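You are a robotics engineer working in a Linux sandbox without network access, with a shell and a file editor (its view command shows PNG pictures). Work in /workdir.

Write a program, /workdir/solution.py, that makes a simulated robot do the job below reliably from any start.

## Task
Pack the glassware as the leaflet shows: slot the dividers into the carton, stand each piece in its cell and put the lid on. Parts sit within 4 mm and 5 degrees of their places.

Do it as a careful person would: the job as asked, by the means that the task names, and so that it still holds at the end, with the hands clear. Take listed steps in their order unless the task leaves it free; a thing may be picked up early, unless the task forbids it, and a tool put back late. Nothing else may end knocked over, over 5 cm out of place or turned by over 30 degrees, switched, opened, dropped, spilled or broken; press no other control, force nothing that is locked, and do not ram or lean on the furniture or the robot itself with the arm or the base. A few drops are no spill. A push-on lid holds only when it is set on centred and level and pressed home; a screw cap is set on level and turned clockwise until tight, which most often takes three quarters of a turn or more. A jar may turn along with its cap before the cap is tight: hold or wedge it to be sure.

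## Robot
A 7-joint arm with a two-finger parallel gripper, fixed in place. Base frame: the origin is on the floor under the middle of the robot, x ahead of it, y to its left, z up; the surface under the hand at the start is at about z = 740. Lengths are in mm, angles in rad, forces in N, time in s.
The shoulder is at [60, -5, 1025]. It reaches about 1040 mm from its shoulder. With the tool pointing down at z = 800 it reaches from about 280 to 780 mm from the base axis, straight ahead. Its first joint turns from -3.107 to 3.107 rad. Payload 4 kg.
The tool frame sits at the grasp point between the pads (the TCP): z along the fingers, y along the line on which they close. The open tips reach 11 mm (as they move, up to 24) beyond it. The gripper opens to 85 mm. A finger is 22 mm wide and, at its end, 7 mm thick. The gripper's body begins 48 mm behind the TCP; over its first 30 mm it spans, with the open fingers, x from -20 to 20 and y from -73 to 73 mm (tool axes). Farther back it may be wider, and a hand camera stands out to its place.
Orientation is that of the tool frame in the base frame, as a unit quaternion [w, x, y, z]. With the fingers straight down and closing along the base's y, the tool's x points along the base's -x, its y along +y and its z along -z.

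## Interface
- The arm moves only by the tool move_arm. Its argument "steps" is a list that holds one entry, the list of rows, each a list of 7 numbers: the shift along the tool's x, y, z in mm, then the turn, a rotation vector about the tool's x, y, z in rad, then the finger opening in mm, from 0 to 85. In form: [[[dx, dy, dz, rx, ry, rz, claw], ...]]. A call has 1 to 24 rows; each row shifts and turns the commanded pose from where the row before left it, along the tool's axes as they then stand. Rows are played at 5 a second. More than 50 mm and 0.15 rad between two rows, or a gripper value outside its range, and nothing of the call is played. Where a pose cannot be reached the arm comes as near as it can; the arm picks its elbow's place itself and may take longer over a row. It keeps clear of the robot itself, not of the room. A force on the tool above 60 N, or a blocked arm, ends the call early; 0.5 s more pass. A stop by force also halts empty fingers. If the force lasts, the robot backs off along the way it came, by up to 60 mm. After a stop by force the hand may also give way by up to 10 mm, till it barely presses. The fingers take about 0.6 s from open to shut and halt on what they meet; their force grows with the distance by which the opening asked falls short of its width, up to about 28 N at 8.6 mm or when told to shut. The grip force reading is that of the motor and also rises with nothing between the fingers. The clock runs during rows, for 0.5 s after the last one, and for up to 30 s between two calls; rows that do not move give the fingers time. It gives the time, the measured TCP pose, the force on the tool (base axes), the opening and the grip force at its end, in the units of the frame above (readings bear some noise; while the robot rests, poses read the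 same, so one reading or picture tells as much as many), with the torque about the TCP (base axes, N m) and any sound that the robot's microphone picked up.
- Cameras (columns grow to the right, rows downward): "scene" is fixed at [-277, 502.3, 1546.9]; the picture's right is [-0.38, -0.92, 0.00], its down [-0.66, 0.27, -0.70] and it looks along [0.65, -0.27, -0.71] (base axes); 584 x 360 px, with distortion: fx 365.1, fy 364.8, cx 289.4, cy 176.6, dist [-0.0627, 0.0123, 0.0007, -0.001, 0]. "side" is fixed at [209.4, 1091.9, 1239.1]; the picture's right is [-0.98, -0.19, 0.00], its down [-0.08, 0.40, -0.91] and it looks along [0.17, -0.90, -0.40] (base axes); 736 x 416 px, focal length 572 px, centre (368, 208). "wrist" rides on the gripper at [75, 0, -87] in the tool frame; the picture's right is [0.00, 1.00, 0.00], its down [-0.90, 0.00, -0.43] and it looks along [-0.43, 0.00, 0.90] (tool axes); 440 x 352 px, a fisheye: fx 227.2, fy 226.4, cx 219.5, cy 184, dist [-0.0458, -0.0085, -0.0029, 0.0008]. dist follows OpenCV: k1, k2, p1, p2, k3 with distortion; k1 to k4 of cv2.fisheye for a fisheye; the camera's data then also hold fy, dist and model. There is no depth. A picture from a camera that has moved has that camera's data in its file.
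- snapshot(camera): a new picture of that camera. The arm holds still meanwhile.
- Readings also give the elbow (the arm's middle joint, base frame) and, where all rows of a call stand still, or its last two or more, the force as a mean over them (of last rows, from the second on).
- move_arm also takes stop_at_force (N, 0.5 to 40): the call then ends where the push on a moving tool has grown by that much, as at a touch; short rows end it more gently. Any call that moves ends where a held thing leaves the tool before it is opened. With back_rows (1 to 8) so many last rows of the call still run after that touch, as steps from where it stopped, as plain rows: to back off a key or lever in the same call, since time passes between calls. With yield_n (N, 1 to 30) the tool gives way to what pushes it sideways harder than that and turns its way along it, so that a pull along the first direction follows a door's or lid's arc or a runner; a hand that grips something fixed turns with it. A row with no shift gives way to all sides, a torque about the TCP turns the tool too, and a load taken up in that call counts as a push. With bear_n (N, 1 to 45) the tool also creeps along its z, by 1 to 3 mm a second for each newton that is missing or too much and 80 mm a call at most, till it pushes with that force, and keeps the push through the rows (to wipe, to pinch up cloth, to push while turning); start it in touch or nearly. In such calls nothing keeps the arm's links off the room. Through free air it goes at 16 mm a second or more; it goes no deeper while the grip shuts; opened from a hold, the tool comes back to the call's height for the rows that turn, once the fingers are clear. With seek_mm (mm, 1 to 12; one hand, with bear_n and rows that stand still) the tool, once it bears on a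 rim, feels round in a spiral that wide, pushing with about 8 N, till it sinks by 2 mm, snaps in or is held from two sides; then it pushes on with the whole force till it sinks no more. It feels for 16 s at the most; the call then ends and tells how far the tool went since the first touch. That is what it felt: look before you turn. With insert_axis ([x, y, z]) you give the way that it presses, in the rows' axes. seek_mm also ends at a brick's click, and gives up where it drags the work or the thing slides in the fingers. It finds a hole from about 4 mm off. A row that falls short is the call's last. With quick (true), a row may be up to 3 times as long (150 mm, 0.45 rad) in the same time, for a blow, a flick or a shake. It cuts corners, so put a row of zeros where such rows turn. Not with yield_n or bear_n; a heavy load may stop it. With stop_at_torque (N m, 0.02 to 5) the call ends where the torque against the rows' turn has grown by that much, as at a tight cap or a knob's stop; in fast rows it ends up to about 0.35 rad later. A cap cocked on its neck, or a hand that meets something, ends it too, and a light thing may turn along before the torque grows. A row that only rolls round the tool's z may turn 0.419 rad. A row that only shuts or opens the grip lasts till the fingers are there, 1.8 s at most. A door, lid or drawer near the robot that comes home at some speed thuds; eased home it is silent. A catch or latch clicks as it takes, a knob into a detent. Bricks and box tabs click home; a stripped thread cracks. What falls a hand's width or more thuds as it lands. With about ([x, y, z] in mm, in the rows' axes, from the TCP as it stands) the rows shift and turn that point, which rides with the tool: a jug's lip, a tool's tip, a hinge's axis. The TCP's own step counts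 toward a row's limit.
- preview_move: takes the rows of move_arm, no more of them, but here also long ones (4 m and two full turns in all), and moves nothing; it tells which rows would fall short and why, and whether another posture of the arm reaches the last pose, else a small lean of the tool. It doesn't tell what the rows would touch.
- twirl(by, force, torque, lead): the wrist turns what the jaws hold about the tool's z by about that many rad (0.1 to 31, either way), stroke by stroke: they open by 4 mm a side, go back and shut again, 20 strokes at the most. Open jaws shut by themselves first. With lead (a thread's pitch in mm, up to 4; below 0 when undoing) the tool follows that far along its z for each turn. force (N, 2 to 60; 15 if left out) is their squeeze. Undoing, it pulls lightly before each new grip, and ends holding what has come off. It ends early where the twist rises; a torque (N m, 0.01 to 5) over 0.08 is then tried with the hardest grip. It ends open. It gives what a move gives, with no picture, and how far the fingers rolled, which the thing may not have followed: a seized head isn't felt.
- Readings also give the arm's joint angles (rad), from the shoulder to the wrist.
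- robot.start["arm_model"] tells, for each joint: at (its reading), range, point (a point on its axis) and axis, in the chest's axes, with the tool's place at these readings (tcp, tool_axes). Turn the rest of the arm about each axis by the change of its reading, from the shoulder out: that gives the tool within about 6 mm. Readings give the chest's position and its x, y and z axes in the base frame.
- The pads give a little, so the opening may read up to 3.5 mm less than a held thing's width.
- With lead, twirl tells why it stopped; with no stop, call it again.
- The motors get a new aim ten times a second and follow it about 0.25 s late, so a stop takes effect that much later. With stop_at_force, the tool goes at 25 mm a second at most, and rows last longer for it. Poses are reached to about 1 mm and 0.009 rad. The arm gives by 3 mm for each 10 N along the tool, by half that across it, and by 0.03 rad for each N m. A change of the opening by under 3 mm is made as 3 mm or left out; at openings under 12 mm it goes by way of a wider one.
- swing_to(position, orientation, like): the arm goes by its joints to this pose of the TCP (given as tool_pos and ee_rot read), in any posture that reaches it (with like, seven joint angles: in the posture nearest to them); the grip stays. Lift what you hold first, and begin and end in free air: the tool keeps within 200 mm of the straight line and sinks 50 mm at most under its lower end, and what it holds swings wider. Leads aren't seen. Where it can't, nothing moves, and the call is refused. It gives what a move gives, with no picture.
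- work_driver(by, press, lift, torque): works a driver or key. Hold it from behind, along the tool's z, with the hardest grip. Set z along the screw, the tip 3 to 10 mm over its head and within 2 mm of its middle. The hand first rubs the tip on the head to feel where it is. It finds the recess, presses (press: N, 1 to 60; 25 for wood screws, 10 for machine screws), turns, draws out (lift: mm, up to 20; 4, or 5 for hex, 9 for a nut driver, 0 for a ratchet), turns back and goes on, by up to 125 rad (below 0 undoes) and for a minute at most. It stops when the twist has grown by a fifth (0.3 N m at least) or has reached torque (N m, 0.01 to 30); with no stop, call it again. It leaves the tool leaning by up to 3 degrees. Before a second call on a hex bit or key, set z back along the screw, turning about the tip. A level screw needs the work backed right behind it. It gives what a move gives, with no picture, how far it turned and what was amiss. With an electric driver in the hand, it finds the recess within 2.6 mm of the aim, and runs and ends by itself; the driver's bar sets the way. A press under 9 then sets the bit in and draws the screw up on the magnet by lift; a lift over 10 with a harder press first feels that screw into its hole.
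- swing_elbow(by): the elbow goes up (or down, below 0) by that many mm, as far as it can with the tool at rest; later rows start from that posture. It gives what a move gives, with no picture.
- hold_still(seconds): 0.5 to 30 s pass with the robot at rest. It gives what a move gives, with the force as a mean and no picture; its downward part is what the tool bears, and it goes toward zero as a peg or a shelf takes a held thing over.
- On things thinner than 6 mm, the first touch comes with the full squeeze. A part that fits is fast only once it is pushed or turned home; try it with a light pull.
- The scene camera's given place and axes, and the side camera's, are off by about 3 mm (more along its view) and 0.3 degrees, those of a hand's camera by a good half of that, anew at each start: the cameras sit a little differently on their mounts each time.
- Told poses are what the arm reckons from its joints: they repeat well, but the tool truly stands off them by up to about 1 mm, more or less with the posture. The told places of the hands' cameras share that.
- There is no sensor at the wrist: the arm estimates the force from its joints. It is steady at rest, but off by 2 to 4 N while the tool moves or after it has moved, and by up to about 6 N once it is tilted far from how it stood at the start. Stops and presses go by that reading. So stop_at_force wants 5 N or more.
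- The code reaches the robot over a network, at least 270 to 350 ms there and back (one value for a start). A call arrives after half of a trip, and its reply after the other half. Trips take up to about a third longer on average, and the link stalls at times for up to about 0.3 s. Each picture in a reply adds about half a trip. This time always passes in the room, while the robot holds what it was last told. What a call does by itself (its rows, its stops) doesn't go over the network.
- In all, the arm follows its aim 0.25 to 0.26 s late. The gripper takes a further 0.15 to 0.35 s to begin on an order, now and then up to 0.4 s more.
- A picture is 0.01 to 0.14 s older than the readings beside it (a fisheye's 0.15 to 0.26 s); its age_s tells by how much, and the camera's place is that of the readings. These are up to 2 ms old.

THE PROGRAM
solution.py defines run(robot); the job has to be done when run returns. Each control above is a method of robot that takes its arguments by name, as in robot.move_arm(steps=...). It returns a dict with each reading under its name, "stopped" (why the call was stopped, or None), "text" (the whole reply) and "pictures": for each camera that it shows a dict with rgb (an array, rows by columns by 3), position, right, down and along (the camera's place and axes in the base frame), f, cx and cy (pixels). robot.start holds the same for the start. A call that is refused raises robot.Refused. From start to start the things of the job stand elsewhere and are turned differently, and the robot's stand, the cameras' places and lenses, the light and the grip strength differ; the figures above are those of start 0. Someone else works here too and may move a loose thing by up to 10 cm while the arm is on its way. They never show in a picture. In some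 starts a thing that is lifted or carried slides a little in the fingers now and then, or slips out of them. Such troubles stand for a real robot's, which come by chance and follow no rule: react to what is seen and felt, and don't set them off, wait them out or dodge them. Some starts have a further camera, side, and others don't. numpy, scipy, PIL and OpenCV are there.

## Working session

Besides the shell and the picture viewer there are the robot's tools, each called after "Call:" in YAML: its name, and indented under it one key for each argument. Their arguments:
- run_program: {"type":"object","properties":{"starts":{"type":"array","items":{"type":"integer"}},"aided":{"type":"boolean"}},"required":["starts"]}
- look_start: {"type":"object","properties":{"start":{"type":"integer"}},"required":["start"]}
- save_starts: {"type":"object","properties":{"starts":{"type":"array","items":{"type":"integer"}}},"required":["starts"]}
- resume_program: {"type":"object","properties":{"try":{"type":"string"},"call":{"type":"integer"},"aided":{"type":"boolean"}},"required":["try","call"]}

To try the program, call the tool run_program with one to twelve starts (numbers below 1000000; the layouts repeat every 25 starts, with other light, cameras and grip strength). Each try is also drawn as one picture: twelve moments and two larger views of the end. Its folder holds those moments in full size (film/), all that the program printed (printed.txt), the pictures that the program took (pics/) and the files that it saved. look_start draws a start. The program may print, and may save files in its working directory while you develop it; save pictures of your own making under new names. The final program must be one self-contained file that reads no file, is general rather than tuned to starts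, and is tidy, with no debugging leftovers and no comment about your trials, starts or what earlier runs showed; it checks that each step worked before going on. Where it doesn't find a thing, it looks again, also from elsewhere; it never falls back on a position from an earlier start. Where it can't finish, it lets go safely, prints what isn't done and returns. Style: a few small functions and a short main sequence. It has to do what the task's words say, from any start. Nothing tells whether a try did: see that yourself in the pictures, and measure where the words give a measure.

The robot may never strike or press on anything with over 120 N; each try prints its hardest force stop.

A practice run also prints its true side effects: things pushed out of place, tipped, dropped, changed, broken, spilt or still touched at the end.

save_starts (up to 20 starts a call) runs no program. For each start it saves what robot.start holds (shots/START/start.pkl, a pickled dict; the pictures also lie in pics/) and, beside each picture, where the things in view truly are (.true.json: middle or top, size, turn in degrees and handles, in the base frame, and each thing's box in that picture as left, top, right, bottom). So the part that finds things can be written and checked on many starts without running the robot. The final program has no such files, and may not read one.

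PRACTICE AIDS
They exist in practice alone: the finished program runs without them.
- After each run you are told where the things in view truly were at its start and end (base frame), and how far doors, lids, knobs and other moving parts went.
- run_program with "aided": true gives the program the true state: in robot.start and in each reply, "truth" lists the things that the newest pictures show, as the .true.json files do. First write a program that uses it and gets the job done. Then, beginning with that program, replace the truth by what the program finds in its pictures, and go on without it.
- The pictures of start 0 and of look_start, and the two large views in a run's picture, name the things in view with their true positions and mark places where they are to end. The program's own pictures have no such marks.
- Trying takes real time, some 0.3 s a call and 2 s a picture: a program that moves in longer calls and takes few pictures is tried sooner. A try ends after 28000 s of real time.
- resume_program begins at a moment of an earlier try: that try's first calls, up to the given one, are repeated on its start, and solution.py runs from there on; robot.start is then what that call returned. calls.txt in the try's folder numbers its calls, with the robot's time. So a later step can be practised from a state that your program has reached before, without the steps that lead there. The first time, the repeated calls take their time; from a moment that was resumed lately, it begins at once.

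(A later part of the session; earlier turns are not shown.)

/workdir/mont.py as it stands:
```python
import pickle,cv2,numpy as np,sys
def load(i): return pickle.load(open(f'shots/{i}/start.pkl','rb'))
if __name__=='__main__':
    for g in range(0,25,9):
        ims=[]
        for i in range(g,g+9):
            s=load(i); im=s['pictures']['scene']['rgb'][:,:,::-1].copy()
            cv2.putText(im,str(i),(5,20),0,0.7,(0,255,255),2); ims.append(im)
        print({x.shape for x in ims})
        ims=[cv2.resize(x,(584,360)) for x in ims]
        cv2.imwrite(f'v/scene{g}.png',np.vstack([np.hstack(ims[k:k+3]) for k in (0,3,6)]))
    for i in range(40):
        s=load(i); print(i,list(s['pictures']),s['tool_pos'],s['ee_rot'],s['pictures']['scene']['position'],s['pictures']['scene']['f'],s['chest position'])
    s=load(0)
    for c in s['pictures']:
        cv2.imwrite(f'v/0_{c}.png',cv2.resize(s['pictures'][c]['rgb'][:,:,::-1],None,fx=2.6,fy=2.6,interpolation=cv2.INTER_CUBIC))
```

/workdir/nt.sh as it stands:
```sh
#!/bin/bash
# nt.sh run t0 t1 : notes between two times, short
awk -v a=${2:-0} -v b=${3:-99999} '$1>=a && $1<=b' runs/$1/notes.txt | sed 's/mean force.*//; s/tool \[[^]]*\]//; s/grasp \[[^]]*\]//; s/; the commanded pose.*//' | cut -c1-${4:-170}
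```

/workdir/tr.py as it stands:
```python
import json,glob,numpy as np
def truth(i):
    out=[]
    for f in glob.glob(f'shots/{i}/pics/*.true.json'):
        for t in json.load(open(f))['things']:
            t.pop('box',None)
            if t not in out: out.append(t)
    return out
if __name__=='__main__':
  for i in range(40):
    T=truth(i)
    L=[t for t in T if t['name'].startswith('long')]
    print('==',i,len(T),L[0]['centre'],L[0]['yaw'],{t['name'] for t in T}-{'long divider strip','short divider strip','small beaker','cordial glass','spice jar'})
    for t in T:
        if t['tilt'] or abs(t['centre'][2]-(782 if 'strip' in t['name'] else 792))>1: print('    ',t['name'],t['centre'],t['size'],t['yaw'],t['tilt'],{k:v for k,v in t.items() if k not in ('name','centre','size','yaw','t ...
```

Call:
run_program:
  starts: [3003,3005,3013,3015,3018,3021,3004,3007,3011,3016,3020,3024]

```text
start 3003: the program ran to its end; ended at 971 s after 465 calls; force stops 0; side effects: none; picture: runs/020_start3003/film.png
truly, at the start (base frame, mm): long divider strip middle [530.0, 78.0, 782.0], turned -45.0 degrees; long divider strip middle [559.0, 106.0, 782.0], turned -45.0 degrees; short divider strip middle [725.0, -131.0, 782.0], turned -45.0 degrees; short divider strip middle [750.0, -106.0, 782.0], turned -45.0 degrees; short divider strip middle [774.0, -81.0, 782.0], turned -45.0 degrees; small beaker middle [425.0, 220.0, 792.0], turned 63.0 degrees; small beaker middle [460.0, 283.0, 792.0], turned -45.0 degrees; small beaker middle [507.0, 343.0, 792.0], turned -91.0 degrees; small beaker middle [573.0, 396.0, 792.0], turned -45.0 degrees; cordial glass middle [233.0, 344.0, 792.0], turned -103.0 degrees; cordial glass middle [403.0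, 339.0, 792.0], turned -45.0 degrees; cordial glass middle [344.0, 407.0, 792.0], turned -136.0 degrees; cordial glass middle [516.0, 453.0, 792.0], turned -45.0 degrees; spice jar middle [239.0, 503.0, 762.0], turned -132.0 degrees; spice jar middle [594.0, 553.0, 762.0], turned 135.0 degrees; spice jar middle [448.0, 429.0, 792.0], turned -158.0 degrees
truly, at the end (base frame, mm): long divider strip middle [644.0, 192.0, 786.0], turned -45.0 degrees; long divider strip middle [684.0, 233.0, 786.0], turned -45.0 degrees; short divider strip middle [664.0, 212.0, 786.0], turned 45.0 degrees; short divider strip middle [624.0, 253.0, 786.0], turned 45.0 degrees; short divider strip middle [705.0, 172.0, 786.0], turned 45.0 degrees; small beaker middle [565.0, 231.0, 796.0], turned 40.0 degrees; small beaker middle [644.0, 313.0, 796.0], turned -75.0 degrees; small beaker middle [766.0, 194.0, 796.0], turned -136.0 degrees; small beaker middle [686.0, 113.0, 796.0], turned -90.0 degrees; cordial glass middle [605.0, 192.0, 796.0], turned -162.0 degrees; cordial glass middle [645.0, 152.0, 796.0], turned -45.0 degrees; cordial glass middle [685.0, 273.0, 796.0], turned 164.0 degrees; cordial glass middle [725.0, 233.0, 796.0], turned -44.0 degrees; spice jar middle [603.0, 273.0, 796.0], turned -119.0 degrees; spice jar middle [644.0, 232.0, 796.0], turned -167.0 degrees; spice jar middle [724.0, 153.0, 796.0], turned 157.0 degrees
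832 beaker 3 the beaker does not go down
881 beaker 4 the beaker is not where it was seen
The glassware is packed and the lid is on.

start 3005: the program ran to its end; ended at 742 s after 385 calls; force stops 0; side effects: none; picture: runs/020_start3005/film.png
truly, at the start (base frame, mm): long divider strip middle [460.0, 148.0, 782.0], turned -45.0 degrees; long divider strip middle [488.0, 177.0, 782.0], turned -45.0 degrees; short divider strip middle [654.0, -60.0, 782.0], turned -45.0 degrees; short divider strip middle [679.0, -35.0, 782.0], turned -45.0 degrees; short divider strip middle [704.0, -11.0, 782.0], turned -45.0 degrees; small beaker middle [332.0, 297.0, 792.0], turned -45.0 degrees; small beaker middle [389.0, 354.0, 792.0], turned -45.0 degrees; small beaker middle [473.0, 402.0, 792.0], turned -47.0 degrees; small beaker middle [502.0, 467.0, 792.0], turned -45.0 degrees; cordial glass middle [287.0, 346.0, 792.0], turned -59.0 degrees; cordial glass middle [332.0, 410.0, 792.0], turned -45.0 degrees; cordial glass middle [390.0, 485.0, 792.0], turned -15.0 degrees; cordial glass middle [445.0, 523.0, 792.0], turned -45.0 degrees; spice jar middle [155.0, 424.0, 792.0], turned 136.0 degrees; spice jar middle [289.0, 469.0, 792.0], turned -157.0 degrees; spice jar middle [332.0, 523.0, 792.0], turned -45.0 degrees
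truly, at the end (base frame, mm): long divider strip middle [573.0, 263.0, 786.0], turned -45.0 degrees; long divider strip middle [613.0, 303.0, 786.0], turned -45.0 degrees; short divider strip middle [593.0, 283.0, 786.0], turned 45.0 degrees; short divider strip middle [553.0, 323.0, 786.0], turned 45.0 degrees; short divider strip middle [633.0, 243.0, 786.0], turned 45.0 degrees; small beaker middle [494.0, 304.0, 796.0], turned -90.0 degrees; small beaker middle [574.0, 384.0, 796.0], turned -90.0 degrees; small beaker middle [694.0, 263.0, 796.0], turned -137.0 degrees; small beaker middle [614.0, 182.0, 796.0], turned -91.0 degrees; cordial glass middle [532.0, 263.0, 796.0], turned -164.0 degrees; cordial glass middle [614.0, 343.0, 796.0], turned -136.0 degrees; cordial glass middle [572.0, 223.0, 796.0], turned -75.0 degrees; cordial glass middle [654.0, 303.0, 796.0], turned -45.0 degrees; spice jar middle [532.0, 344.0, 796.0], turned 61.0 degrees; spice jar middle [612.0, 263.0, 796.0], turned 112.0 degrees; spice jar middle [652.0, 223.0, 796.0], turned -61.0 degrees
The glassware is packed and the lid is on.

start 3013: the program ran to its end; ended at 963 s after 480 calls; force stops 0; side effects: none; picture: runs/020_start3013/film.png
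truly, at the start (base frame, mm): long divider strip middle [530.0, 7.0, 782.0], turned -45.0 degrees; long divider strip middle [559.0, 35.0, 782.0], turned -45.0 degrees; short divider strip middle [725.0, -202.0, 782.0], turned -45.0 degrees; short divider strip middle [750.0, -177.0, 782.0], turned -45.0 degrees; short divider strip middle [774.0, -152.0, 782.0], turned -45.0 degrees; small beaker middle [420.0, 134.0, 792.0], turned -133.0 degrees; small beaker middle [473.0, 200.0, 792.0], turned -153.0 degrees; small beaker middle [516.0, 269.0, 792.0], turned -45.0 degrees; small beaker middle [573.0, 325.0, 792.0], turned -45.0 degrees; cordial glass middle [231.0, 311.0, 792.0], turned -167.0 degrees; cordial glass middle [411.0, 255.0, 792.0], turned 59.0 degrees; cordial glass middle [460.0, 325.0, 792.0], turned -45.0 degrees; cordial glass middle [539.0, 385.0, 792.0], turned -150.0 degrees; spice jar middle [314.0, 508.0, 762.0], turned -133.0 degrees; spice jar middle [346.0, 325.0, 792.0], turned -45.0 degrees; spice jar middle [411.0, 361.0, 792.0], turned 140.0 degrees
truly, at the end (base frame, mm): long divider strip middle [645.0, 122.0, 786.0], turned -45.0 degrees; long divider strip middle [685.0, 162.0, 786.0], turned -45.0 degrees; short divider strip middle [665.0, 142.0, 786.0], turned 45.0 degrees; short divider strip middle [625.0, 182.0, 786.0], turned 45.0 degrees; short divider strip middle [705.0, 101.0, 786.0], turned 45.0 degrees; small beaker middle [565.0, 162.0, 796.0], turned -147.0 degrees; small beaker middle [686.0, 41.0, 796.0], turned 177.0 degrees; small beaker middle [765.0, 120.0, 796.0], turned -75.0 degrees; small beaker middle [644.0, 241.0, 796.0], turned -75.0 degrees; cordial glass middle [604.0, 121.0, 796.0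], turned 134.0 degrees; cordial glass middle [686.0, 202.0, 796.0], turned 60.0 degrees; cordial glass middle [643.0, 81.0, 796.0], turned -45.0 degrees; cordial glass middle [725.0, 162.0, 796.0], turned 120.0 degrees; spice jar middle [603.0, 201.0, 796.0], turned 98.0 degrees; spice jar middle [684.0, 122.0, 796.0], turned -90.0 degrees; spice jar middle [724.0, 81.0, 796.0], turned 155.0 degrees
82 divider 1 the divider is not down in its grooves
The glassware is packed and the lid is on.

start 3015: the program ran to its end; ended at 948 s after 458 calls; force stops 0; side effects: none; picture: runs/020_start3015/film.png
truly, at the start (base frame, mm): long divider strip middle [330.0, -170.0, 782.0], turned -90.0 degrees; long divider strip middle [370.0, -170.0, 782.0], turned -90.0 degrees; short divider strip middle [320.0, -455.0, 782.0], turned -90.0 degrees; short divider strip middle [355.0, -455.0, 782.0], turned -90.0 degrees; short divider strip middle [390.0, -455.0, 782.0], turned -90.0 degrees; small beaker middle [345.0, 25.0, 792.0], turned -90.0 degrees; small beaker middle [431.0, 2.0, 792.0], turned -128.0 degrees; small beaker middle [512.0, 34.0, 792.0], turned 121.0 degrees; small beaker middle [603.0, 36.0, 792.0], turned 171.0 degrees; cordial glass middle [387.0, 336.0, 762.0], turned 177.0 degrees; cordial glass middle [425.0, 105.0, 792.0], turned -90.0 degrees; cordial glass middle [505.0, 105.0, 792.0], turned -90.0 degrees; cordial glass middle [585.0, 105.0, 792.0], turned -90.0 degrees; spice jar middle [452.0, 252.0, 792.0], turned 82.0 degrees; spice jar middle [425.0, 185.0, 792.0], turned -90.0 degrees; spice jar middle [534.0, 199.0, 792.0], turned 53.0 degrees
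truly, at the end (base frame, mm): long divider strip middle [492.0, -170.0, 786.0], turned -90.0 degrees; long divider strip middle [549.0, -170.0, 786.0], turned -90.0 degrees; short divider strip middle [520.0, -170.0, 786.0], turned 0.0 degrees; short divider strip middle [520.0, -113.0, 786.0], turned 0.0 degrees; short divider strip middle [522.0, -227.0, 786.0], turned 0.0 degrees; small beaker middle [463.0, -86.0, 796.0], turned -134.0 degrees; small beaker middle [579.0, -255.0, 796.0], turned -173.0 degrees; small beaker middle [464.0, -256.0, 796.0], turned 76.0 degrees; small beaker middle [578.0, -84.0, 796.0], turned 126.0 degrees; cordial glass middle [463.0, -141.0, 796.0], turned 143.0 degrees; cordial glass middle [577.0, -141.0, 796.0], turned -150.0 degrees; cordial glass middle [577.0, -197.0, 796.0], turned -89.0 degrees; cordial glass middle [463.0, -198.0, 796.0], turned 165.0 degrees; spice jar middle [520.0, -140.0, 796.0], turned 8.0 degrees; spice jar middle [520.0, -198.0, 796.0], turned -160.0 degrees; spice jar middle [521.0, -255.0, 796.0], turned -21.0 degrees
346 jar 1 the jar is not where it was seen
The glassware is packed and the lid is on.

start 3018: the program ran to its end; ended at 1058 s after 495 calls; force stops 0; side effects: none; picture: runs/020_start3018/film.png
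truly, at the start (base frame, mm): long divider strip middle [330.0, -220.0, 782.0], turned -90.0 degrees; long divider strip middle [370.0, -220.0, 782.0], turned -90.0 degrees; short divider strip middle [320.0, -505.0, 782.0], turned -90.0 degrees; short divider strip middle [355.0, -505.0, 782.0], turned -90.0 degrees; short divider strip middle [390.0, -505.0, 782.0], turned -90.0 degrees; small beaker middle [301.0, -54.0, 792.0], turned 42.0 degrees; small beaker middle [420.0, -43.0, 792.0], turned -101.0 degrees; small beaker middle [505.0, -25.0, 792.0], turned -90.0 degrees; small beaker middle [585.0, -25.0, 792.0], turned -90.0 degrees; cordial glass middle [468.0, 310.0, 762.0], turned 82.0 degrees; cordial glass middle [425.0, 55.0, 792.0], turned -90.0 degrees; cordial glass middle [515.0, 54.0, 792.0], turned 125.0 degrees; cordial glass middle [700.0, 51.0, 762.0], turned 88.0 degrees; spice jar middle [298.0, 154.0, 792.0], turned 144.0 degrees; spice jar middle [426.0, 117.0, 792.0], turned -87.0 degrees; spice jar middle [505.0, 135.0, 792.0], turned -90.0 degrees
truly, at the end (base frame, mm): long divider strip middle [493.0, -221.0, 786.0], turned -90.0 degrees; long divider strip middle [550.0, -221.0, 786.0], turned -90.0 degrees; short divider strip middle [521.0, -221.0, 786.0], turned 0.0 degrees; short divider strip middle [521.0, -164.0, 786.0], turned 0.0 degrees; short divider strip middle [522.0, -278.0, 786.0], turned 0.0 degrees; small beaker middle [465.0, -135.0, 796.0], turned 11.0 degrees; small beaker middle [579.0, -136.0, 796.0], turned -147.0 degrees; small beaker middle [464.0, -306.0, 796.0], turned -135.0 degrees; small beaker middle [578.0, -307.0, 796.0], turned -165.0 degrees; cordial glass middle [464.0, -192.0,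 796.0], turned -151.0 degrees; cordial glass middle [464.0, -248.0, 796.0], turned -150.0 degrees; cordial glass middle [577.0, -250.0, 796.0], turned 35.0 degrees; cordial glass middle [577.0, -192.0, 796.0], turned -105.0 degrees; spice jar middle [521.0, -193.0, 796.0], turned 69.0 degrees; spice jar middle [521.0, -305.0, 796.0], turned 168.0 degrees; spice jar middle [521.0, -249.0, 796.0], turned 180.0 degrees
The glassware is packed and the lid is on.

start 3021: the program ran to its end; ended at 850 s after 434 calls; force stops 0; side effects: none; picture: runs/020_start3021/film.png
truly, at the start (base frame, mm): long divider strip middle [330.0, -370.0, 782.0], turned -90.0 degrees; long divider strip middle [370.0, -370.0, 782.0], turned -90.0 degrees; short divider strip middle [320.0, -655.0, 782.0], turned -90.0 degrees; short divider strip middle [355.0, -655.0, 782.0], turned -90.0 degrees; short divider strip middle [390.0, -655.0, 782.0], turned -90.0 degrees; small beaker middle [345.0, -175.0, 792.0], turned -90.0 degrees; small beaker middle [425.0, -175.0, 792.0], turned -90.0 degrees; small beaker middle [505.0, -175.0, 792.0], turned -90.0 degrees; small beaker middle [585.0, -175.0, 792.0], turned -90.0 degrees; cordial glass middle [317.0, -90.0, 792.0], turned -88.0 degrees; cordial glass middle [425.0, -95.0, 792.0], turned -90.0 degrees; cordial glass middle [492.0, -106.0, 792.0], turned 177.0 degrees; cordial glass middle [588.0, -83.0, 792.0], turned 90.0 degrees; spice jar middle [297.0, 68.0, 792.0], turned -171.0 degrees; spice jar middle [427.0, -26.0, 792.0], turned 125.0 degrees; spice jar middle [505.0, -15.0, 792.0], turned -90.0 degrees
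truly, at the end (base frame, mm): long divider strip middle [493.0, -371.0, 786.0], turned -90.0 degrees; long divider strip middle [550.0, -371.0, 786.0], turned -90.0 degrees; short divider strip middle [521.0, -370.0, 786.0], turned 0.0 degrees; short divider strip middle [522.0, -314.0, 786.0], turned 0.0 degrees; short divider strip middle [521.0, -428.0, 786.0], turned 0.0 degrees; small beaker middle [466.0, -285.0, 796.0], turned -105.0 degrees; small beaker middle [579.0, -286.0, 796.0], turned -105.0 degrees; small beaker middle [578.0, -457.0, 796.0], turned -120.0 degrees; small beaker middle [465.0, -456.0, 796.0], turned -120.0 degrees; cordial glass middle [464.0, -341.0, 796.0], turned -118.0 degrees; cordial glass middle [464.0, -399.0, 796.0], turned -90.0 degrees; cordial glass middle [577.0, -399.0, 796.0], turned 180.0 degrees; cordial glass middle [577.0, -343.0, 796.0], turned 60.0 degrees; spice jar middle [520.0, -284.0, 796.0], turned 129.0 degrees; spice jar middle [521.0, -398.0, 796.0], turned 111.0 degrees; spice jar middle [520.0, -455.0, 796.0], turned -135.0 degrees
119 divider 2 the divider is not down in its grooves
413 jar 2 the arm was stopped on its way
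483 jar 3 the arm was stopped on its way
The glassware is packed and the lid is on.

start 3004: the program ran to its end; ended at 916 s after 460 calls; force stops 0; side effects: none; picture: runs/020_start3004/film.png
truly, at the start (base frame, mm): long divider strip middle [424.0, 113.0, 782.0], turned -45.0 degrees; long divider strip middle [453.0, 141.0, 782.0], turned -45.0 degrees; short divider strip middle [619.0, -95.0, 782.0], turned -45.0 degrees; short divider strip middle [643.0, -71.0, 782.0], turned -45.0 degrees; short divider strip middle [668.0, -46.0, 782.0], turned -45.0 degrees; small beaker middle [285.0, 217.0, 792.0], turned -145.0 degrees; small beaker middle [365.0, 310.0, 792.0], turned 101.0 degrees; small beaker middle [410.0, 375.0, 792.0], turned -45.0 degrees; small beaker middle [467.0, 431.0, 792.0], turned -45.0 degrees; cordial glass middle [180.0, 387.0, 792.0], turned 40.0 degrees; cordial glass middle [297.0, 375.0, 792.0], turned -45.0 degrees; cordial glass middle [354.0, 431.0, 792.0], turned -45.0 degrees; cordial glass middle [293.0, 513.0, 792.0], turned 19.0 degrees; spice jar middle [66.0, 476.0, 762.0], turned 46.0 degrees; spice jar middle [243.0, 465.0, 792.0], turned 53.0 degrees; spice jar middle [449.0, 628.0, 762.0], turned 135.0 degrees
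truly, at the end (base frame, mm): long divider strip middle [540.0, 228.0, 786.0], turned -45.0 degrees; long divider strip middle [580.0, 268.0, 786.0], turned -45.0 degrees; short divider strip middle [560.0, 249.0, 786.0], turned 45.0 degrees; short divider strip middle [520.0, 289.0, 786.0], turned 45.0 degrees; short divider strip middle [601.0, 208.0, 786.0], turned 45.0 degrees; small beaker middle [460.0, 269.0, 796.0], turned 170.0 degrees; small beaker middle [580.0, 147.0, 796.0], turned 56.0 degrees; small beaker middle [660.0, 228.0, 796.0], turned -90.0 degrees; small beaker middle [540.0, 349.0, 796.0], turned -90.0 degrees; cordial glass middle [499.0, 229.0, 796.0], turned -35.0 degrees; cordial glass middle [539.0, 188.0, 796.0], turned -105.0 degrees; cordial glass middle [620.0, 268.0, 796.0], turned -135.0 degrees; cordial glass middle [580.0, 309.0, 796.0], turned -40.0 degrees; spice jar middle [498.0, 308.0, 796.0], turned 80.0 degrees; spice jar middle [579.0, 229.0, 796.0], turned -22.0 degrees; spice jar middle [539.0, 269.0, 796.0], turned -99.0 degrees
490 jar 3 the jar is not where it was seen
The glassware is packed and the lid is on.

start 3007: the program ran to its end; ended at 862 s after 432 calls; force stops 0; side effects: none; picture: runs/020_start3007/film.png
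truly, at the start (base frame, mm): long divider strip middle [330.0, -220.0, 782.0], turned -90.0 degrees; long divider strip middle [370.0, -220.0, 782.0], turned -90.0 degrees; short divider strip middle [320.0, -505.0, 782.0], turned -90.0 degrees; short divider strip middle [355.0, -505.0, 782.0], turned -90.0 degrees; short divider strip middle [390.0, -505.0, 782.0], turned -90.0 degrees; small beaker middle [345.0, -25.0, 792.0], turned -90.0 degrees; small beaker middle [407.0, -28.0, 792.0], turned 169.0 degrees; small beaker middle [505.0, -25.0, 792.0], turned -90.0 degrees; small beaker middle [585.0, -25.0, 792.0], turned -90.0 degrees; cordial glass middle [339.0, 217.0, 792.0], turned 9.0 degrees; cordial glass middle [425.0, 55.0, 792.0], turned -90.0 degrees; cordial glass middle [539.0, 57.0, 792.0], turned 69.0 degrees; cordial glass middle [719.0, 58.0, 762.0], turned 89.0 degrees; spice jar middle [351.0, 100.0, 792.0], turned 96.0 degrees; spice jar middle [425.0, 135.0, 792.0], turned -90.0 degrees; spice jar middle [505.0, 159.0, 792.0], turned 102.0 degrees
truly, at the end (base frame, mm): long divider strip middle [492.0, -219.0, 786.0], turned -90.0 degrees; long divider strip middle [549.0, -219.0, 786.0], turned -90.0 degrees; short divider strip middle [521.0, -219.0, 786.0], turned 0.0 degrees; short divider strip middle [520.0, -162.0, 786.0], turned 0.0 degrees; short divider strip middle [520.0, -276.0, 786.0], turned 0.0 degrees; small beaker middle [464.0, -133.0, 796.0], turned -135.0 degrees; small beaker middle [579.0, -134.0, 796.0], turned 124.0 degrees; small beaker middle [577.0, -305.0, 796.0], turned -135.0 degrees; small beaker middle [463.0, -305.0, 796.0], turned -135.0 degrees; cordial glass middle [578.0, -190.0, 796.0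], turned -81.0 degrees; cordial glass middle [463.0, -247.0, 796.0], turned -165.0 degrees; cordial glass middle [577.0, -248.0, 796.0], turned 9.0 degrees; cordial glass middle [464.0, -189.0, 796.0], turned -173.0 degrees; spice jar middle [520.0, -304.0, 796.0], turned 35.0 degrees; spice jar middle [520.0, -247.0, 796.0], turned 180.0 degrees; spice jar middle [520.0, -189.0, 796.0], turned 42.0 degrees
The glassware is packed and the lid is on.

start 3011: the program ran to its end; ended at 989 s after 463 calls; force stops 0; side effects: none; picture: runs/020_start3011/film.png
truly, at the start (base frame, mm): long divider strip middle [460.0, 219.0, 782.0], turned -45.0 degrees; long divider strip middle [488.0, 247.0, 782.0], turned -45.0 degrees; short divider strip middle [654.0, 11.0, 782.0], turned -45.0 degrees; short divider strip middle [679.0, 35.0, 782.0], turned -45.0 degrees; short divider strip middle [704.0, 60.0, 782.0], turned -45.0 degrees; small beaker middle [335.0, 389.0, 792.0], turned -43.0 degrees; small beaker middle [389.0, 424.0, 792.0], turned -45.0 degrees; small beaker middle [445.0, 481.0, 792.0], turned -45.0 degrees; small beaker middle [515.0, 537.0, 792.0], turned 83.0 degrees; cordial glass middle [119.0, 609.0, 762.0], turned 50.0 degrees; cordial glass middle [332.0, 481.0, 792.0], turned -45.0 degrees; cordial glass middle [389.0, 537.0, 792.0], turned -45.0 degrees; cordial glass middle [443.0, 613.0, 792.0], turned 105.0 degrees; spice jar middle [153.0, 501.0, 792.0], turned -66.0 degrees; spice jar middle [276.0, 537.0, 792.0], turned -45.0 degrees; spice jar middle [330.0, 612.0, 792.0], turned 132.0 degrees
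truly, at the end (base frame, mm): long divider strip middle [574.0, 335.0, 786.0], turned -45.0 degrees; long divider strip middle [614.0, 375.0, 786.0], turned -45.0 degrees; short divider strip middle [594.0, 356.0, 786.0], turned 45.0 degrees; short divider strip middle [554.0, 396.0, 786.0], turned 45.0 degrees; short divider strip middle [634.0, 315.0, 786.0], turned 45.0 degrees; small beaker middle [494.0, 376.0, 796.0], turned 81.0 degrees; small beaker middle [575.0, 456.0, 796.0], turned -90.0 degrees; small beaker middle [696.0, 335.0, 796.0], turned -90.0 degrees; small beaker middle [615.0, 254.0, 796.0], turned 38.0 degrees; cordial glass middle [534.0, 335.0, 796.0], turned 49.0 degrees; cordial glass middle [573.0, 296.0, 796.0], turned -135.0 degrees; cordial glass middle [655.0, 375.0, 796.0], turned -135.0 degrees; cordial glass middle [615.0, 415.0, 796.0], turned 45.0 degrees; spice jar middle [574.0, 375.0, 796.0], turned -141.0 degrees; spice jar middle [653.0, 296.0, 796.0], turned -135.0 degrees; spice jar middle [613.0, 335.0, 796.0], turned 72.0 degrees
428 jar 4 the jar is not where it was seen
The glassware is packed and the lid is on.

start 3016: the program ran to its end; ended at 1036 s after 483 calls; force stops 0; side effects: none; picture: runs/020_start3016/film.png
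truly, at the start (base frame, mm): long divider strip middle [460.0, 78.0, 782.0], turned -45.0 degrees; long divider strip middle [488.0, 106.0, 782.0], turned -45.0 degrees; short divider strip middle [654.0, -131.0, 782.0], turned -45.0 degrees; short divider strip middle [679.0, -106.0, 782.0], turned -45.0 degrees; short divider strip middle [704.0, -81.0, 782.0], turned -45.0 degrees; small beaker middle [332.0, 186.0, 792.0], turned 108.0 degrees; small beaker middle [389.0, 283.0, 792.0], turned -45.0 degrees; small beaker middle [445.0, 339.0, 792.0], turned -45.0 degrees; small beaker middle [502.0, 396.0, 792.0], turned -45.0 degrees; cordial glass middle [264.0, 475.0, 792.0], turned 154.0 degrees; cordial glass middle [332.0, 339.0, 792.0], turned -45.0 degrees; cordial glass middle [389.0, 396.0, 792.0], turned -45.0 degrees; cordial glass middle [523.0, 546.0, 761.0], turned -43.0 degrees; spice jar middle [129.0, 469.0, 762.0], turned -135.0 degrees; spice jar middle [276.0, 396.0, 792.0], turned -45.0 degrees; spice jar middle [332.0, 453.0, 792.0], turned -45.0 degrees
truly, at the end (base frame, mm): long divider strip middle [573.0, 193.0, 786.0], turned -45.0 degrees; long divider strip middle [613.0, 233.0, 786.0], turned -45.0 degrees; short divider strip middle [593.0, 213.0, 786.0], turned 45.0 degrees; short divider strip middle [553.0, 253.0, 786.0], turned 45.0 degrees; short divider strip middle [633.0, 173.0, 786.0], turned 45.0 degrees; small beaker middle [493.0, 233.0, 796.0], turned 75.0 degrees; small beaker middle [573.0, 313.0, 796.0], turned -90.0 degrees; small beaker middle [694.0, 193.0, 796.0], turned -90.0 degrees; small beaker middle [615.0, 113.0, 796.0], turned -90.0 degrees; cordial glass middle [614.0, 272.0, 796.0],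 turned 98.0 degrees; cordial glass middle [573.0, 152.0, 796.0], turned -135.0 degrees; cordial glass middle [653.0, 233.0, 796.0], turned -135.0 degrees; cordial glass middle [533.0, 193.0, 796.0], turned 48.0 degrees; spice jar middle [531.0, 273.0, 796.0], turned 176.0 degrees; spice jar middle [613.0, 194.0, 796.0], turned -135.0 degrees; spice jar middle [653.0, 152.0, 796.0], turned -45.0 degrees
The glassware is packed and the lid is on.

start 3020: the program ran to its end; ended at 932 s after 437 calls; force stops 0; side effects: none; picture: runs/020_start3020/film.png
truly, at the start (base frame, mm): long divider strip middle [495.0, 42.0, 782.0], turned -45.0 degrees; long divider strip middle [523.0, 71.0, 782.0], turned -45.0 degrees; short divider strip middle [689.0, -166.0, 782.0], turned -45.0 degrees; short divider strip middle [714.0, -141.0, 782.0], turned -45.0 degrees; short divider strip middle [739.0, -117.0, 782.0], turned -45.0 degrees; small beaker middle [353.0, 162.0, 792.0], turned 107.0 degrees; small beaker middle [445.0, 246.0, 792.0], turned 104.0 degrees; small beaker middle [495.0, 308.0, 792.0], turned 115.0 degrees; small beaker middle [555.0, 371.0, 792.0], turned -2.0 degrees; cordial glass middle [167.0, 464.0, 762.0], turned -134.0 degrees; cordial glass middle [368.0, 304.0, 792.0], turned -45.0 degrees; cordial glass middle [420.0, 375.0, 792.0], turned -67.0 degrees; cordial glass middle [595.0, 504.0, 762.0], turned -60.0 degrees; spice jar middle [392.0, 519.0, 792.0], turned -150.0 degrees; spice jar middle [311.0, 361.0, 792.0], turned -45.0 degrees; spice jar middle [368.0, 417.0, 792.0], turned -45.0 degrees
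truly, at the end (base frame, mm): long divider strip middle [609.0, 158.0, 786.0], turned -45.0 degrees; long divider strip middle [649.0, 198.0, 786.0], turned -45.0 degrees; short divider strip middle [629.0, 178.0, 786.0], turned 45.0 degrees; short divider strip middle [588.0, 218.0, 786.0], turned 45.0 degrees; short divider strip middle [669.0, 138.0, 786.0], turned 45.0 degrees; small beaker middle [529.0, 198.0, 796.0], turned 77.0 degrees; small beaker middle [651.0, 77.0, 796.0], turned 75.0 degrees; small beaker middle [730.0, 158.0, 796.0], turned 82.0 degrees; small beaker middle [609.0, 279.0, 796.0], turned -32.0 degrees; cordial glass middle [568.0, 158.0, 796.0], turned -150.0 degrees; cordial glass middle [609.0, 118.0, 796.0], turned -90.0 degrees; cordial glass middle [690.0, 197.0, 796.0], turned -112.0 degrees; cordial glass middle [649.0, 239.0, 796.0], turned -33.0 degrees; spice jar middle [567.0, 239.0, 796.0], turned 150.0 degrees; spice jar middle [607.0, 198.0, 796.0], turned -135.0 degrees; spice jar middle [648.0, 158.0, 796.0], turned -45.0 degrees
The glassware is packed and the lid is on.

start 3024: the program ran to its end; ended at 795 s after 397 calls; force stops 0; side effects: none; picture: runs/020_start3024/film.png
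truly, at the start (base frame, mm): long divider strip middle [330.0, -220.0, 782.0], turned -90.0 degrees; long divider strip middle [370.0, -220.0, 782.0], turned -90.0 degrees; short divider strip middle [320.0, -505.0, 782.0], turned -90.0 degrees; short divider strip middle [355.0, -505.0, 782.0], turned -90.0 degrees; short divider strip middle [390.0, -505.0, 782.0], turned -90.0 degrees; small beaker middle [345.0, -25.0, 792.0], turned -90.0 degrees; small beaker middle [425.0, -25.0, 792.0], turned -90.0 degrees; small beaker middle [495.0, -42.0, 792.0], turned 11.0 degrees; small beaker middle [585.0, -25.0, 792.0], turned -90.0 degrees; cordial glass middle [335.0, 47.0, 792.0], turned 38.0 degrees; cordial glass middle [429.0, 44.0, 792.0], turned -19.0 degrees; cordial glass middle [505.0, 55.0, 792.0], turned -90.0 degrees; cordial glass middle [626.0, 72.0, 792.0], turned -18.0 degrees; spice jar middle [361.0, 169.0, 792.0], turned -160.0 degrees; spice jar middle [425.0, 135.0, 792.0], turned -90.0 degrees; spice jar middle [545.0, 134.0, 792.0], turned -101.0 degrees
truly, at the end (base frame, mm): long divider strip middle [493.0, -220.0, 786.0], turned -90.0 degrees; long divider strip middle [550.0, -219.0, 786.0], turned -90.0 degrees; short divider strip middle [521.0, -219.0, 786.0], turned 0.0 degrees; short divider strip middle [521.0, -162.0, 786.0], turned 0.0 degrees; short divider strip middle [521.0, -276.0, 786.0], turned 0.0 degrees; small beaker middle [464.0, -135.0, 796.0], turned -135.0 degrees; small beaker middle [579.0, -134.0, 796.0], turned -135.0 degrees; small beaker middle [579.0, -306.0, 796.0], turned -34.0 degrees; small beaker middle [465.0, -306.0, 796.0], turned -135.0 degrees; cordial glass middle [465.0, -191.0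, 796.0], turned -86.0 degrees; cordial glass middle [464.0, -247.0, 796.0], turned -113.0 degrees; cordial glass middle [578.0, -248.0, 796.0], turned -135.0 degrees; cordial glass middle [579.0, -192.0, 796.0], turned -63.0 degrees; spice jar middle [521.0, -133.0, 796.0], turned 126.0 degrees; spice jar middle [520.0, -246.0, 796.0], turned -135.0 degrees; spice jar middle [521.0, -304.0, 796.0], turned -161.0 degrees
572 glass 4 the glass is not where it was seen
The glassware is packed and the lid is on.
```

```bash
cd /workdir && ./nt.sh 020_start3003 800 930 150 | grep -v field; echo; ./nt.sh 020_start3013 45 130 150; echo; ./nt.sh 020_start3021 80 165 150; grep -h " end " runs/020*/notes.txt | cut -c1-80; ls runs/020_start3003/film
```

```text
814 v81 SHORT [-0.2 0.5 -11.4 | -4 -5 -0] stopped in row 24: the force on the tool changed by as much as was asked
814 v81 down 15.28 [0.529, 1.025, 0.108, 0.808, -0.094, 1.319, -0.447] F [-0.2, 0.7, 1.5] w 44.6 stopped in row 24: the force on the tool changed by a
824 v81 SHORT [1.1 0.1 -7.3 | -2 6 -0] stopped in row 24: the force on the tool changed by as much as was asked
832 v83 TROUBLE the beaker does not go down F [0.3, 1.8, 1.4] w 85.1 
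844 v85 near 1.00 [-0.2 -0.6 -0.1 | -0 -1 -0] room 22.75 in [-0.0 0.0 42.1 | 3035 813 0] F [-1.8, -0.1, 0.5] w 62.4
861 v85 down 0.44 [0.524, 1.035, 0.098, 0.834, -0.093, 1.278, -0.44] F [-1.8, 0.7, -0.4] w 43.9
864 v86   filled 0.94 [0.0 -0.1 -0.5 | 2 -2 -0] F [0.1, 1.6, -0.8] w 58.1
864 v86 == beaker 4 F [0.1, 1.6, -0.8] w 58.1
876 v88 near 0.14 [0.6 1.2 -0.1 | 0 -0 0] room 44.85 in [-0.0 0.0 42.1 | 3035 813 0] F [-0.3, 0.8, 0.7] w 62.0
881 v90 TROUBLE the beaker is not where it was seen F [-0.9, 1.7, 0.6] w 84.8 
890 v92 near 1.00 [-0.4 -0.6 -0.1 | -0 -0 -0] room 46.57 in [-0.0 0.0 42.1 | 2902 1202 0] F [-0.5, 1.3, 1.2] w 62.0
906 v92 down 1.05 [0.536, 0.778, 0.185, 1.398, -0.148, 0.981, -0.314] F [-1.7, 0.4, 1.2] w 44.9
909 v93   filled 0.94 [1.6 0.1 -0.6 | 2 -2 -0] F [0.4, 1.5, 0.3] w 58.7
909 v93 == checking the cells F [0.4, 1.5, 0.3] w 58.7
927 v95   carton 0.73 [0.0 -0.2 0.6 | 0 0 -1] F [-0.9, 0.3, 1.4] w 85.1
927 v95   check 1.00 0.98 0.93 2.03 F [-0.9, 0.3, 1.4] w 85.1
927 v95   check 0.89 0.71 0.68 1.17 F [-0.9, 0.3, 1.4] w 85.1
927 v95   check 0.70 0.89 0.94 0.77 F [-0.9, 0.3, 1.4] w 85.1
927 v95   check 0.85 0.45 0.94 0.67 F [-0.9, 0.3, 1.4] w 85.1
927 v95   check 0.92 0.08 0.92 0.62 F [-0.9, 0.3, 1.4] w 85.1
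927 v95   check 0.97 0.85 0.72 1.09 F [-0.9, 0.3, 1.4] w 85.1
927 v95   check 0.94 1.17 0.97 0.71 F [-0.9, 0.3, 1.4] w 85.1
927 v95   check 0.86 1.31 0.92 1.14 F [-0.9, 0.3, 1.4] w 85.1
927 v95   check 1.00 0.98 1.00 0.92 F [-0.9, 0.3, 1.4] w 85.1
927 v95   check 1.00 1.85 0.94 1.69 F [-0.9, 0.3, 1.4] w 85.1
927 v95   check 1.00 0.52 1.00 0.69 F [-0.9, 0.3, 1.4] w 85.1
927 v95   check 1.00 1.97 1.00 1.81 F [-0.9, 0.3, 1.4] w 85.1
927 v95 == the lid F [-0.9, 0.3, 1.4] w 85.1

51 v7 strip 0.93 [0.4 0.3 -1.8 | 0 4 1] F [-1.6, 0.5, 0.4] w 85.2
51 v7   top 1.00 [0.5 0.3 -0.0 | 0 0 1] F [-1.6, 0.5, 0.4] w 85.2
65 v9   carton 0.85 [0.3 -0.4 -0.1 | 0 0 1] F [-0.4, 1.6, 1.4] w 2.8
65 v9 hover 1.00 [-0.2 -0.1 -0.0 | -0 -0 3] F [-0.4, 1.6, 1.4] w 2.8
74 v9 SHORT [8.9 0.1 -29.0 | 1 4 -3] stopped in row 7: the force on the tool changed by as much as was asked
74 v9 down 30.31 F [-2.3, 3.1, 3.0] w 2.8 stopped in row 7: the force on the tool changed by as much as was asked
82 v11 strip 0.89 [-4.3 0.6 27.3 | 0 -150 -1] F [-1.2, 1.4, 0.5] w 84.5
82 v12 TROUBLE the divider is not down in its grooves F [-1.2, 1.4, 0.5] w 84.5
91 v14 strip 0.20 [0.7 2.5 9.9 | 0 -63 -0] F [0.0, 0.0, 1.1] w 84.8
98 v16 strip 0.92 [-4.1 0.2 28.0 | -0 -148 -2] F [0.5, 0.5, 0.4] w 84.8
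111 v18   carton 0.87 [0.9 0.1 0.1 | 0 0 -1] F [0.3, 1.8, 0.8] w 2.8
111 v18 hover 1.00 [0.3 -0.0 0.0 | 0 -0 0] F [0.3, 1.8, 0.8] w 2.8
121 v18 down 1.51 F [0.4, 1.4, 2.6] w 2.8
129 v20 strip 0.86 [-3.0 0.6 -1.5 | -0 4 -2] F [-0.4, 0.9, 0.2] w 85.2
129 v20   top 0.96 [-2.4 0.6 0.0 | -0 0 -2] F [-0.4, 0.9, 0.2] w 85.2
129 v20 == divider 2 F [-0.4, 0.9, 0.2] w 85.2

88 v13 strip 0.81 [0.4 0.2 -1.5 | -0 3 1] F [0.6, -0.1, -0.9] w 85.2
88 v13   top 1.00 [0.1 0.3 -0.0 | -0 0 1] F [0.6, -0.1, -0.9] w 85.2
101 v15   carton 0.80 [0.1 0.5 0.3 | 0 0 -2] F [1.5, -1.7, 1.4] w 2.8
101 v15 hover 1.00 [-0.5 0.1 -0.0 | 0 -0 -1] F [1.5, -1.7, 1.4] w 2.8
110 v15 SHORT [8.5 -0.1 -29.3 | -0 4 -5] stopped in row 7: the force on the tool changed by as much as was asked
110 v15 down 30.48 F [0.0, 1.1, 2.6] w 2.8 stopped in row 7: the force on the tool changed by as much as was asked
119 v17 strip 0.93 [-4.8 0.2 27.4 | -0 -159 2] F [-0.7, -1.2, -1.9] w 84.8
119 v18 TROUBLE the divider is not down in its grooves F [-0.7, -1.2, -1.9] w 84.8
128 v20 strip 0.19 [-2.9 2.4 61.0 | -0 103 27] F [0.0, -2.2, 0.3] w 84.8
136 v22 strip 0.92 [-4.1 0.4 26.9 | -0 -152 4] F [-0.5, -0.4, -1.0] w 84.8
149 v24   carton 0.81 [0.6 -0.4 -0.3 | 0 0 4] F [0.6, -0.2, 1.8] w 2.8
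149 v24 hover 1.00 [-0.3 0.0 -0.0 | 0 -0 0] F [0.6, -0.2, 1.8] w 2.8
159 v24 down 1.29 F [1.1, -0.4, 1.2] w 2.8
970 v99 end 1.00 [-0.7 0.3 -1.2 | -2 0 -2] F [-0.4, 2.2, 0.6] w 85.1 mean force:
916 v97 end 1.00 [-0.3 0.3 -0.5 | -3 3 0] F [1.3, -2.2, -2.0] w 85.1 mean force:
742 v86 end 0.99 [-0.5 -0.1 -0.0 | 0 1 9] F [-0.8, 0.7, 1.0] w 85.2 mean force: 
861 v90 end 1.00 [-0.9 0.4 -0.4 | 1 3 1] F [0.9, 1.8, -0.3] w 85.2 mean force: [
989 v97 end 1.00 [0.4 0.1 0.0 | 0 1 -8] F [1.1, -0.2, 0.6] w 84.8 mean force: [1
962 v101 end 1.00 [-1.3 0.4 -0.8 | -3 2 -1] F [-0.1, 2.0, -0.8] w 84.8 mean forc
947 v96 end 1.00 [-0.5 -0.2 0.1 | -3 3 -3] F [-0.8, 0.3, -0.4] w 85.1 mean force
1036 v96 end 0.98 [1.0 -1.4 -0.3 | 3 -2 -3] F [0.4, 0.1, -1.2] w 85.2 mean force
1057 v97 end 1.00 [0.9 1.0 -0.6 | 1 5 3] F [2.6, 1.4, 0.5] w 85.1 mean force: [2
931 v91 end 1.00 [-0.9 1.6 -0.4 | -3 8 -2] F [-0.6, 0.1, -0.3] w 85.1 mean force
850 v101 end 1.00 [-1.1 0.3 -0.3 | 1 2 -4] F [0.7, -1.8, -1.4] w 85.2 mean force
795 v89 end 1.00 [-0.2 -1.0 -0.6 | 0 3 9] F [1.2, -1.4, -0.7] w 85.1 mean force:
00_0s.png
01_44s.png
02_83s.png
03_109s.png
04_161s.png
05_225s.png
06_320s.png
07_439s.png
08_616s.png
09_720s.png
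10_842s.png
11_971s.png
```

```bash
cd /workdir && for d in runs/01[5-8]_* runs/020*; do awk -v d=$d '/== divider/{k=$5} /== finding the pieces/{exit} k && $3=="hover"{n[k]++} k && $3=="down"{o=o" "k":"n[k]":"int($4)} END{print d, o}' $d/notes.txt; done | cut -c6-150; python3 dv.py 020_start3013 "[8,9,10,11]" 2 1.8; cp v/a.png v/b.png
```

```text
015_start103  1:1:1 2:1:1 3:1:4 4:1:1 5:1:4
015_start117  1:1:1 2:1:2 3:1:1 4:1:1 5:1:2
015_start120  1:1:1 2:1:1 3:1:1 4:1:2 5:1:1
015_start123  1:1:1 2:1:1 3:1:1 4:1:2 5:1:1
015_start222  1:1:1 2:1:0 3:1:2 4:1:1 5:1:1
015_start305  1:1:2 2:1:1 3:2:1 4:1:1 5:1:2
015_start408  1:1:0 2:1:1 3:1:2 4:1:1 5:1:1
015_start519  1:1:1 2:1:1 3:1:1 4:1:1 5:2:1
016_start117  1:1:1 2:1:1 3:1:1 4:1:0 5:1:1
016_start120  1:1:1 2:1:1 3:1:1 4:1:1 5:1:1
016_start206  1:1:1 2:1:1 3:2:3 4:1:4 5:1:2
016_start316  1:1:1 2:1:1 3:1:1 4:1:1 5:5:1
016_start408  1:1:1 2:1:1 3:1:1 4:1:1 5:1:1
016_start418  1:1:1 2:1:1 3:1:0 4:1:1 5:1:1
016_start511  1:1:1 2:1:1 3:1:1 4:1:1 5:1:1
016_start615  1:1:1 2:2:1 3:1:1 4:1:1 5:1:1
016_start704  1:1:29 1:2:30 1:3:24 1:4:2 2:1:0 3:1:1 4:1:1 5:1:1
016_start807  1:1:1 2:1:1 3:1:8 3:2:5 4:1:1 5:1:2
017_start1000  1:1:1 2:1:1 3:1:1 4:1:2 5:1:1
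017_start1001  1:1:1 2:1:1 3:1:1 4:1:1 5:1:1
017_start1006  1:1:1 2:1:1 3:1:1 4:1:2 5:1:1
017_start1009  1:1:1 2:1:1 3:1:1 4:1:1 5:1:1
017_start1010  1:1:1 2:1:2 3:1:1 4:1:1 5:1:2
017_start1012  1:1:2 2:1:1 3:1:1 4:1:7 5:1:2
017_start1014  1:1:1 2:1:1 3:1:9 4:1:2 5:1:1
017_start1017  1:1:1 2:1:1 3:1:1 4:1:1 5:1:1
017_start1021  1:1:0 2:1:1 3:1:1 4:1:6 5:1:1
017_start1024  1:1:1 2:1:1 3:1:1 4:1:1 5:1:1
018_start2001  1:1:1 2:1:1 3:1:5 4:1:6 5:1:2
018_start2002  1:1:1 2:1:1 3:1:1 4:1:3 4:2:1 5:1:1
018_start2003  1:1:5 2:1:2 3:1:1 4:1:4 5:1:2
018_start2005  1:1:0 2:1:1 3:1:2 4:1:2 5:1:1
018_start2006  1:1:1 2:1:1 3:1:1 4:1:1 5:1:1
018_start2008  1:1:6 1:2:1 2:1:1 3:1:1 4:1:1 5:1:1
018_start2012  1:1:1 2:1:4 3:1:1 4:1:7 5:1:0
018_start2013  1:1:1 2:1:0 3:1:1 4:1:1 5:1:1
018_start2015  1:1:12 2:1:1 3:1:4 3:2:4 3:3:39 3:4:39 3:5:39 3:6:38
018_start2019  1:1:5 2:1:1 3:1:1 4:1:1 5:1:1
018_start2022  1:1:8 2:1:1 3:1:2 4:1:1 5:1:1
018_start2023  1:1:1 2:1:1 3:1:1 4:1:1 5:1:1
020_start3003  1:1:1 2:1:1 3:1:2 4:1:1 5:1:1
020_start3004  1:1:1 2:1:1 3:1:1 4:3:1 5:1:2
020_start3005  1:1:1 2:1:1 3:1:1 4:1:1 5:1:1
020_start3007  1:1:1 2:1:1 3:1:1 4:1:1 5:1:1
020_start3011  1:1:2 2:1:1 3:1:1 4:1:2 5:1:1
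020_start3013  1:1:30 1:2:1 2:1:1 3:1:1 4:1:2 5:1:5
020_start3015  1:1:2 2:1:1 3:1:1 4:1:1 5:1:2
020_start3016  1:1:2 2:1:1 3:1:1 4:1:1 5:1:1
020_start3018  1:1:1 2:1:1 3:1:1 4:1:0 5:1:1
020_start3020  1:1:1 2:1:1 3:1:6 4:1:2 5:1:0
020_start3021  1:1:1 2:1:30 2:2:1 3:1:1 4:1:1 5:1:1
020_start3024  1:1:1 2:1:1 3:1:1 4:1:1 5:1:5
```

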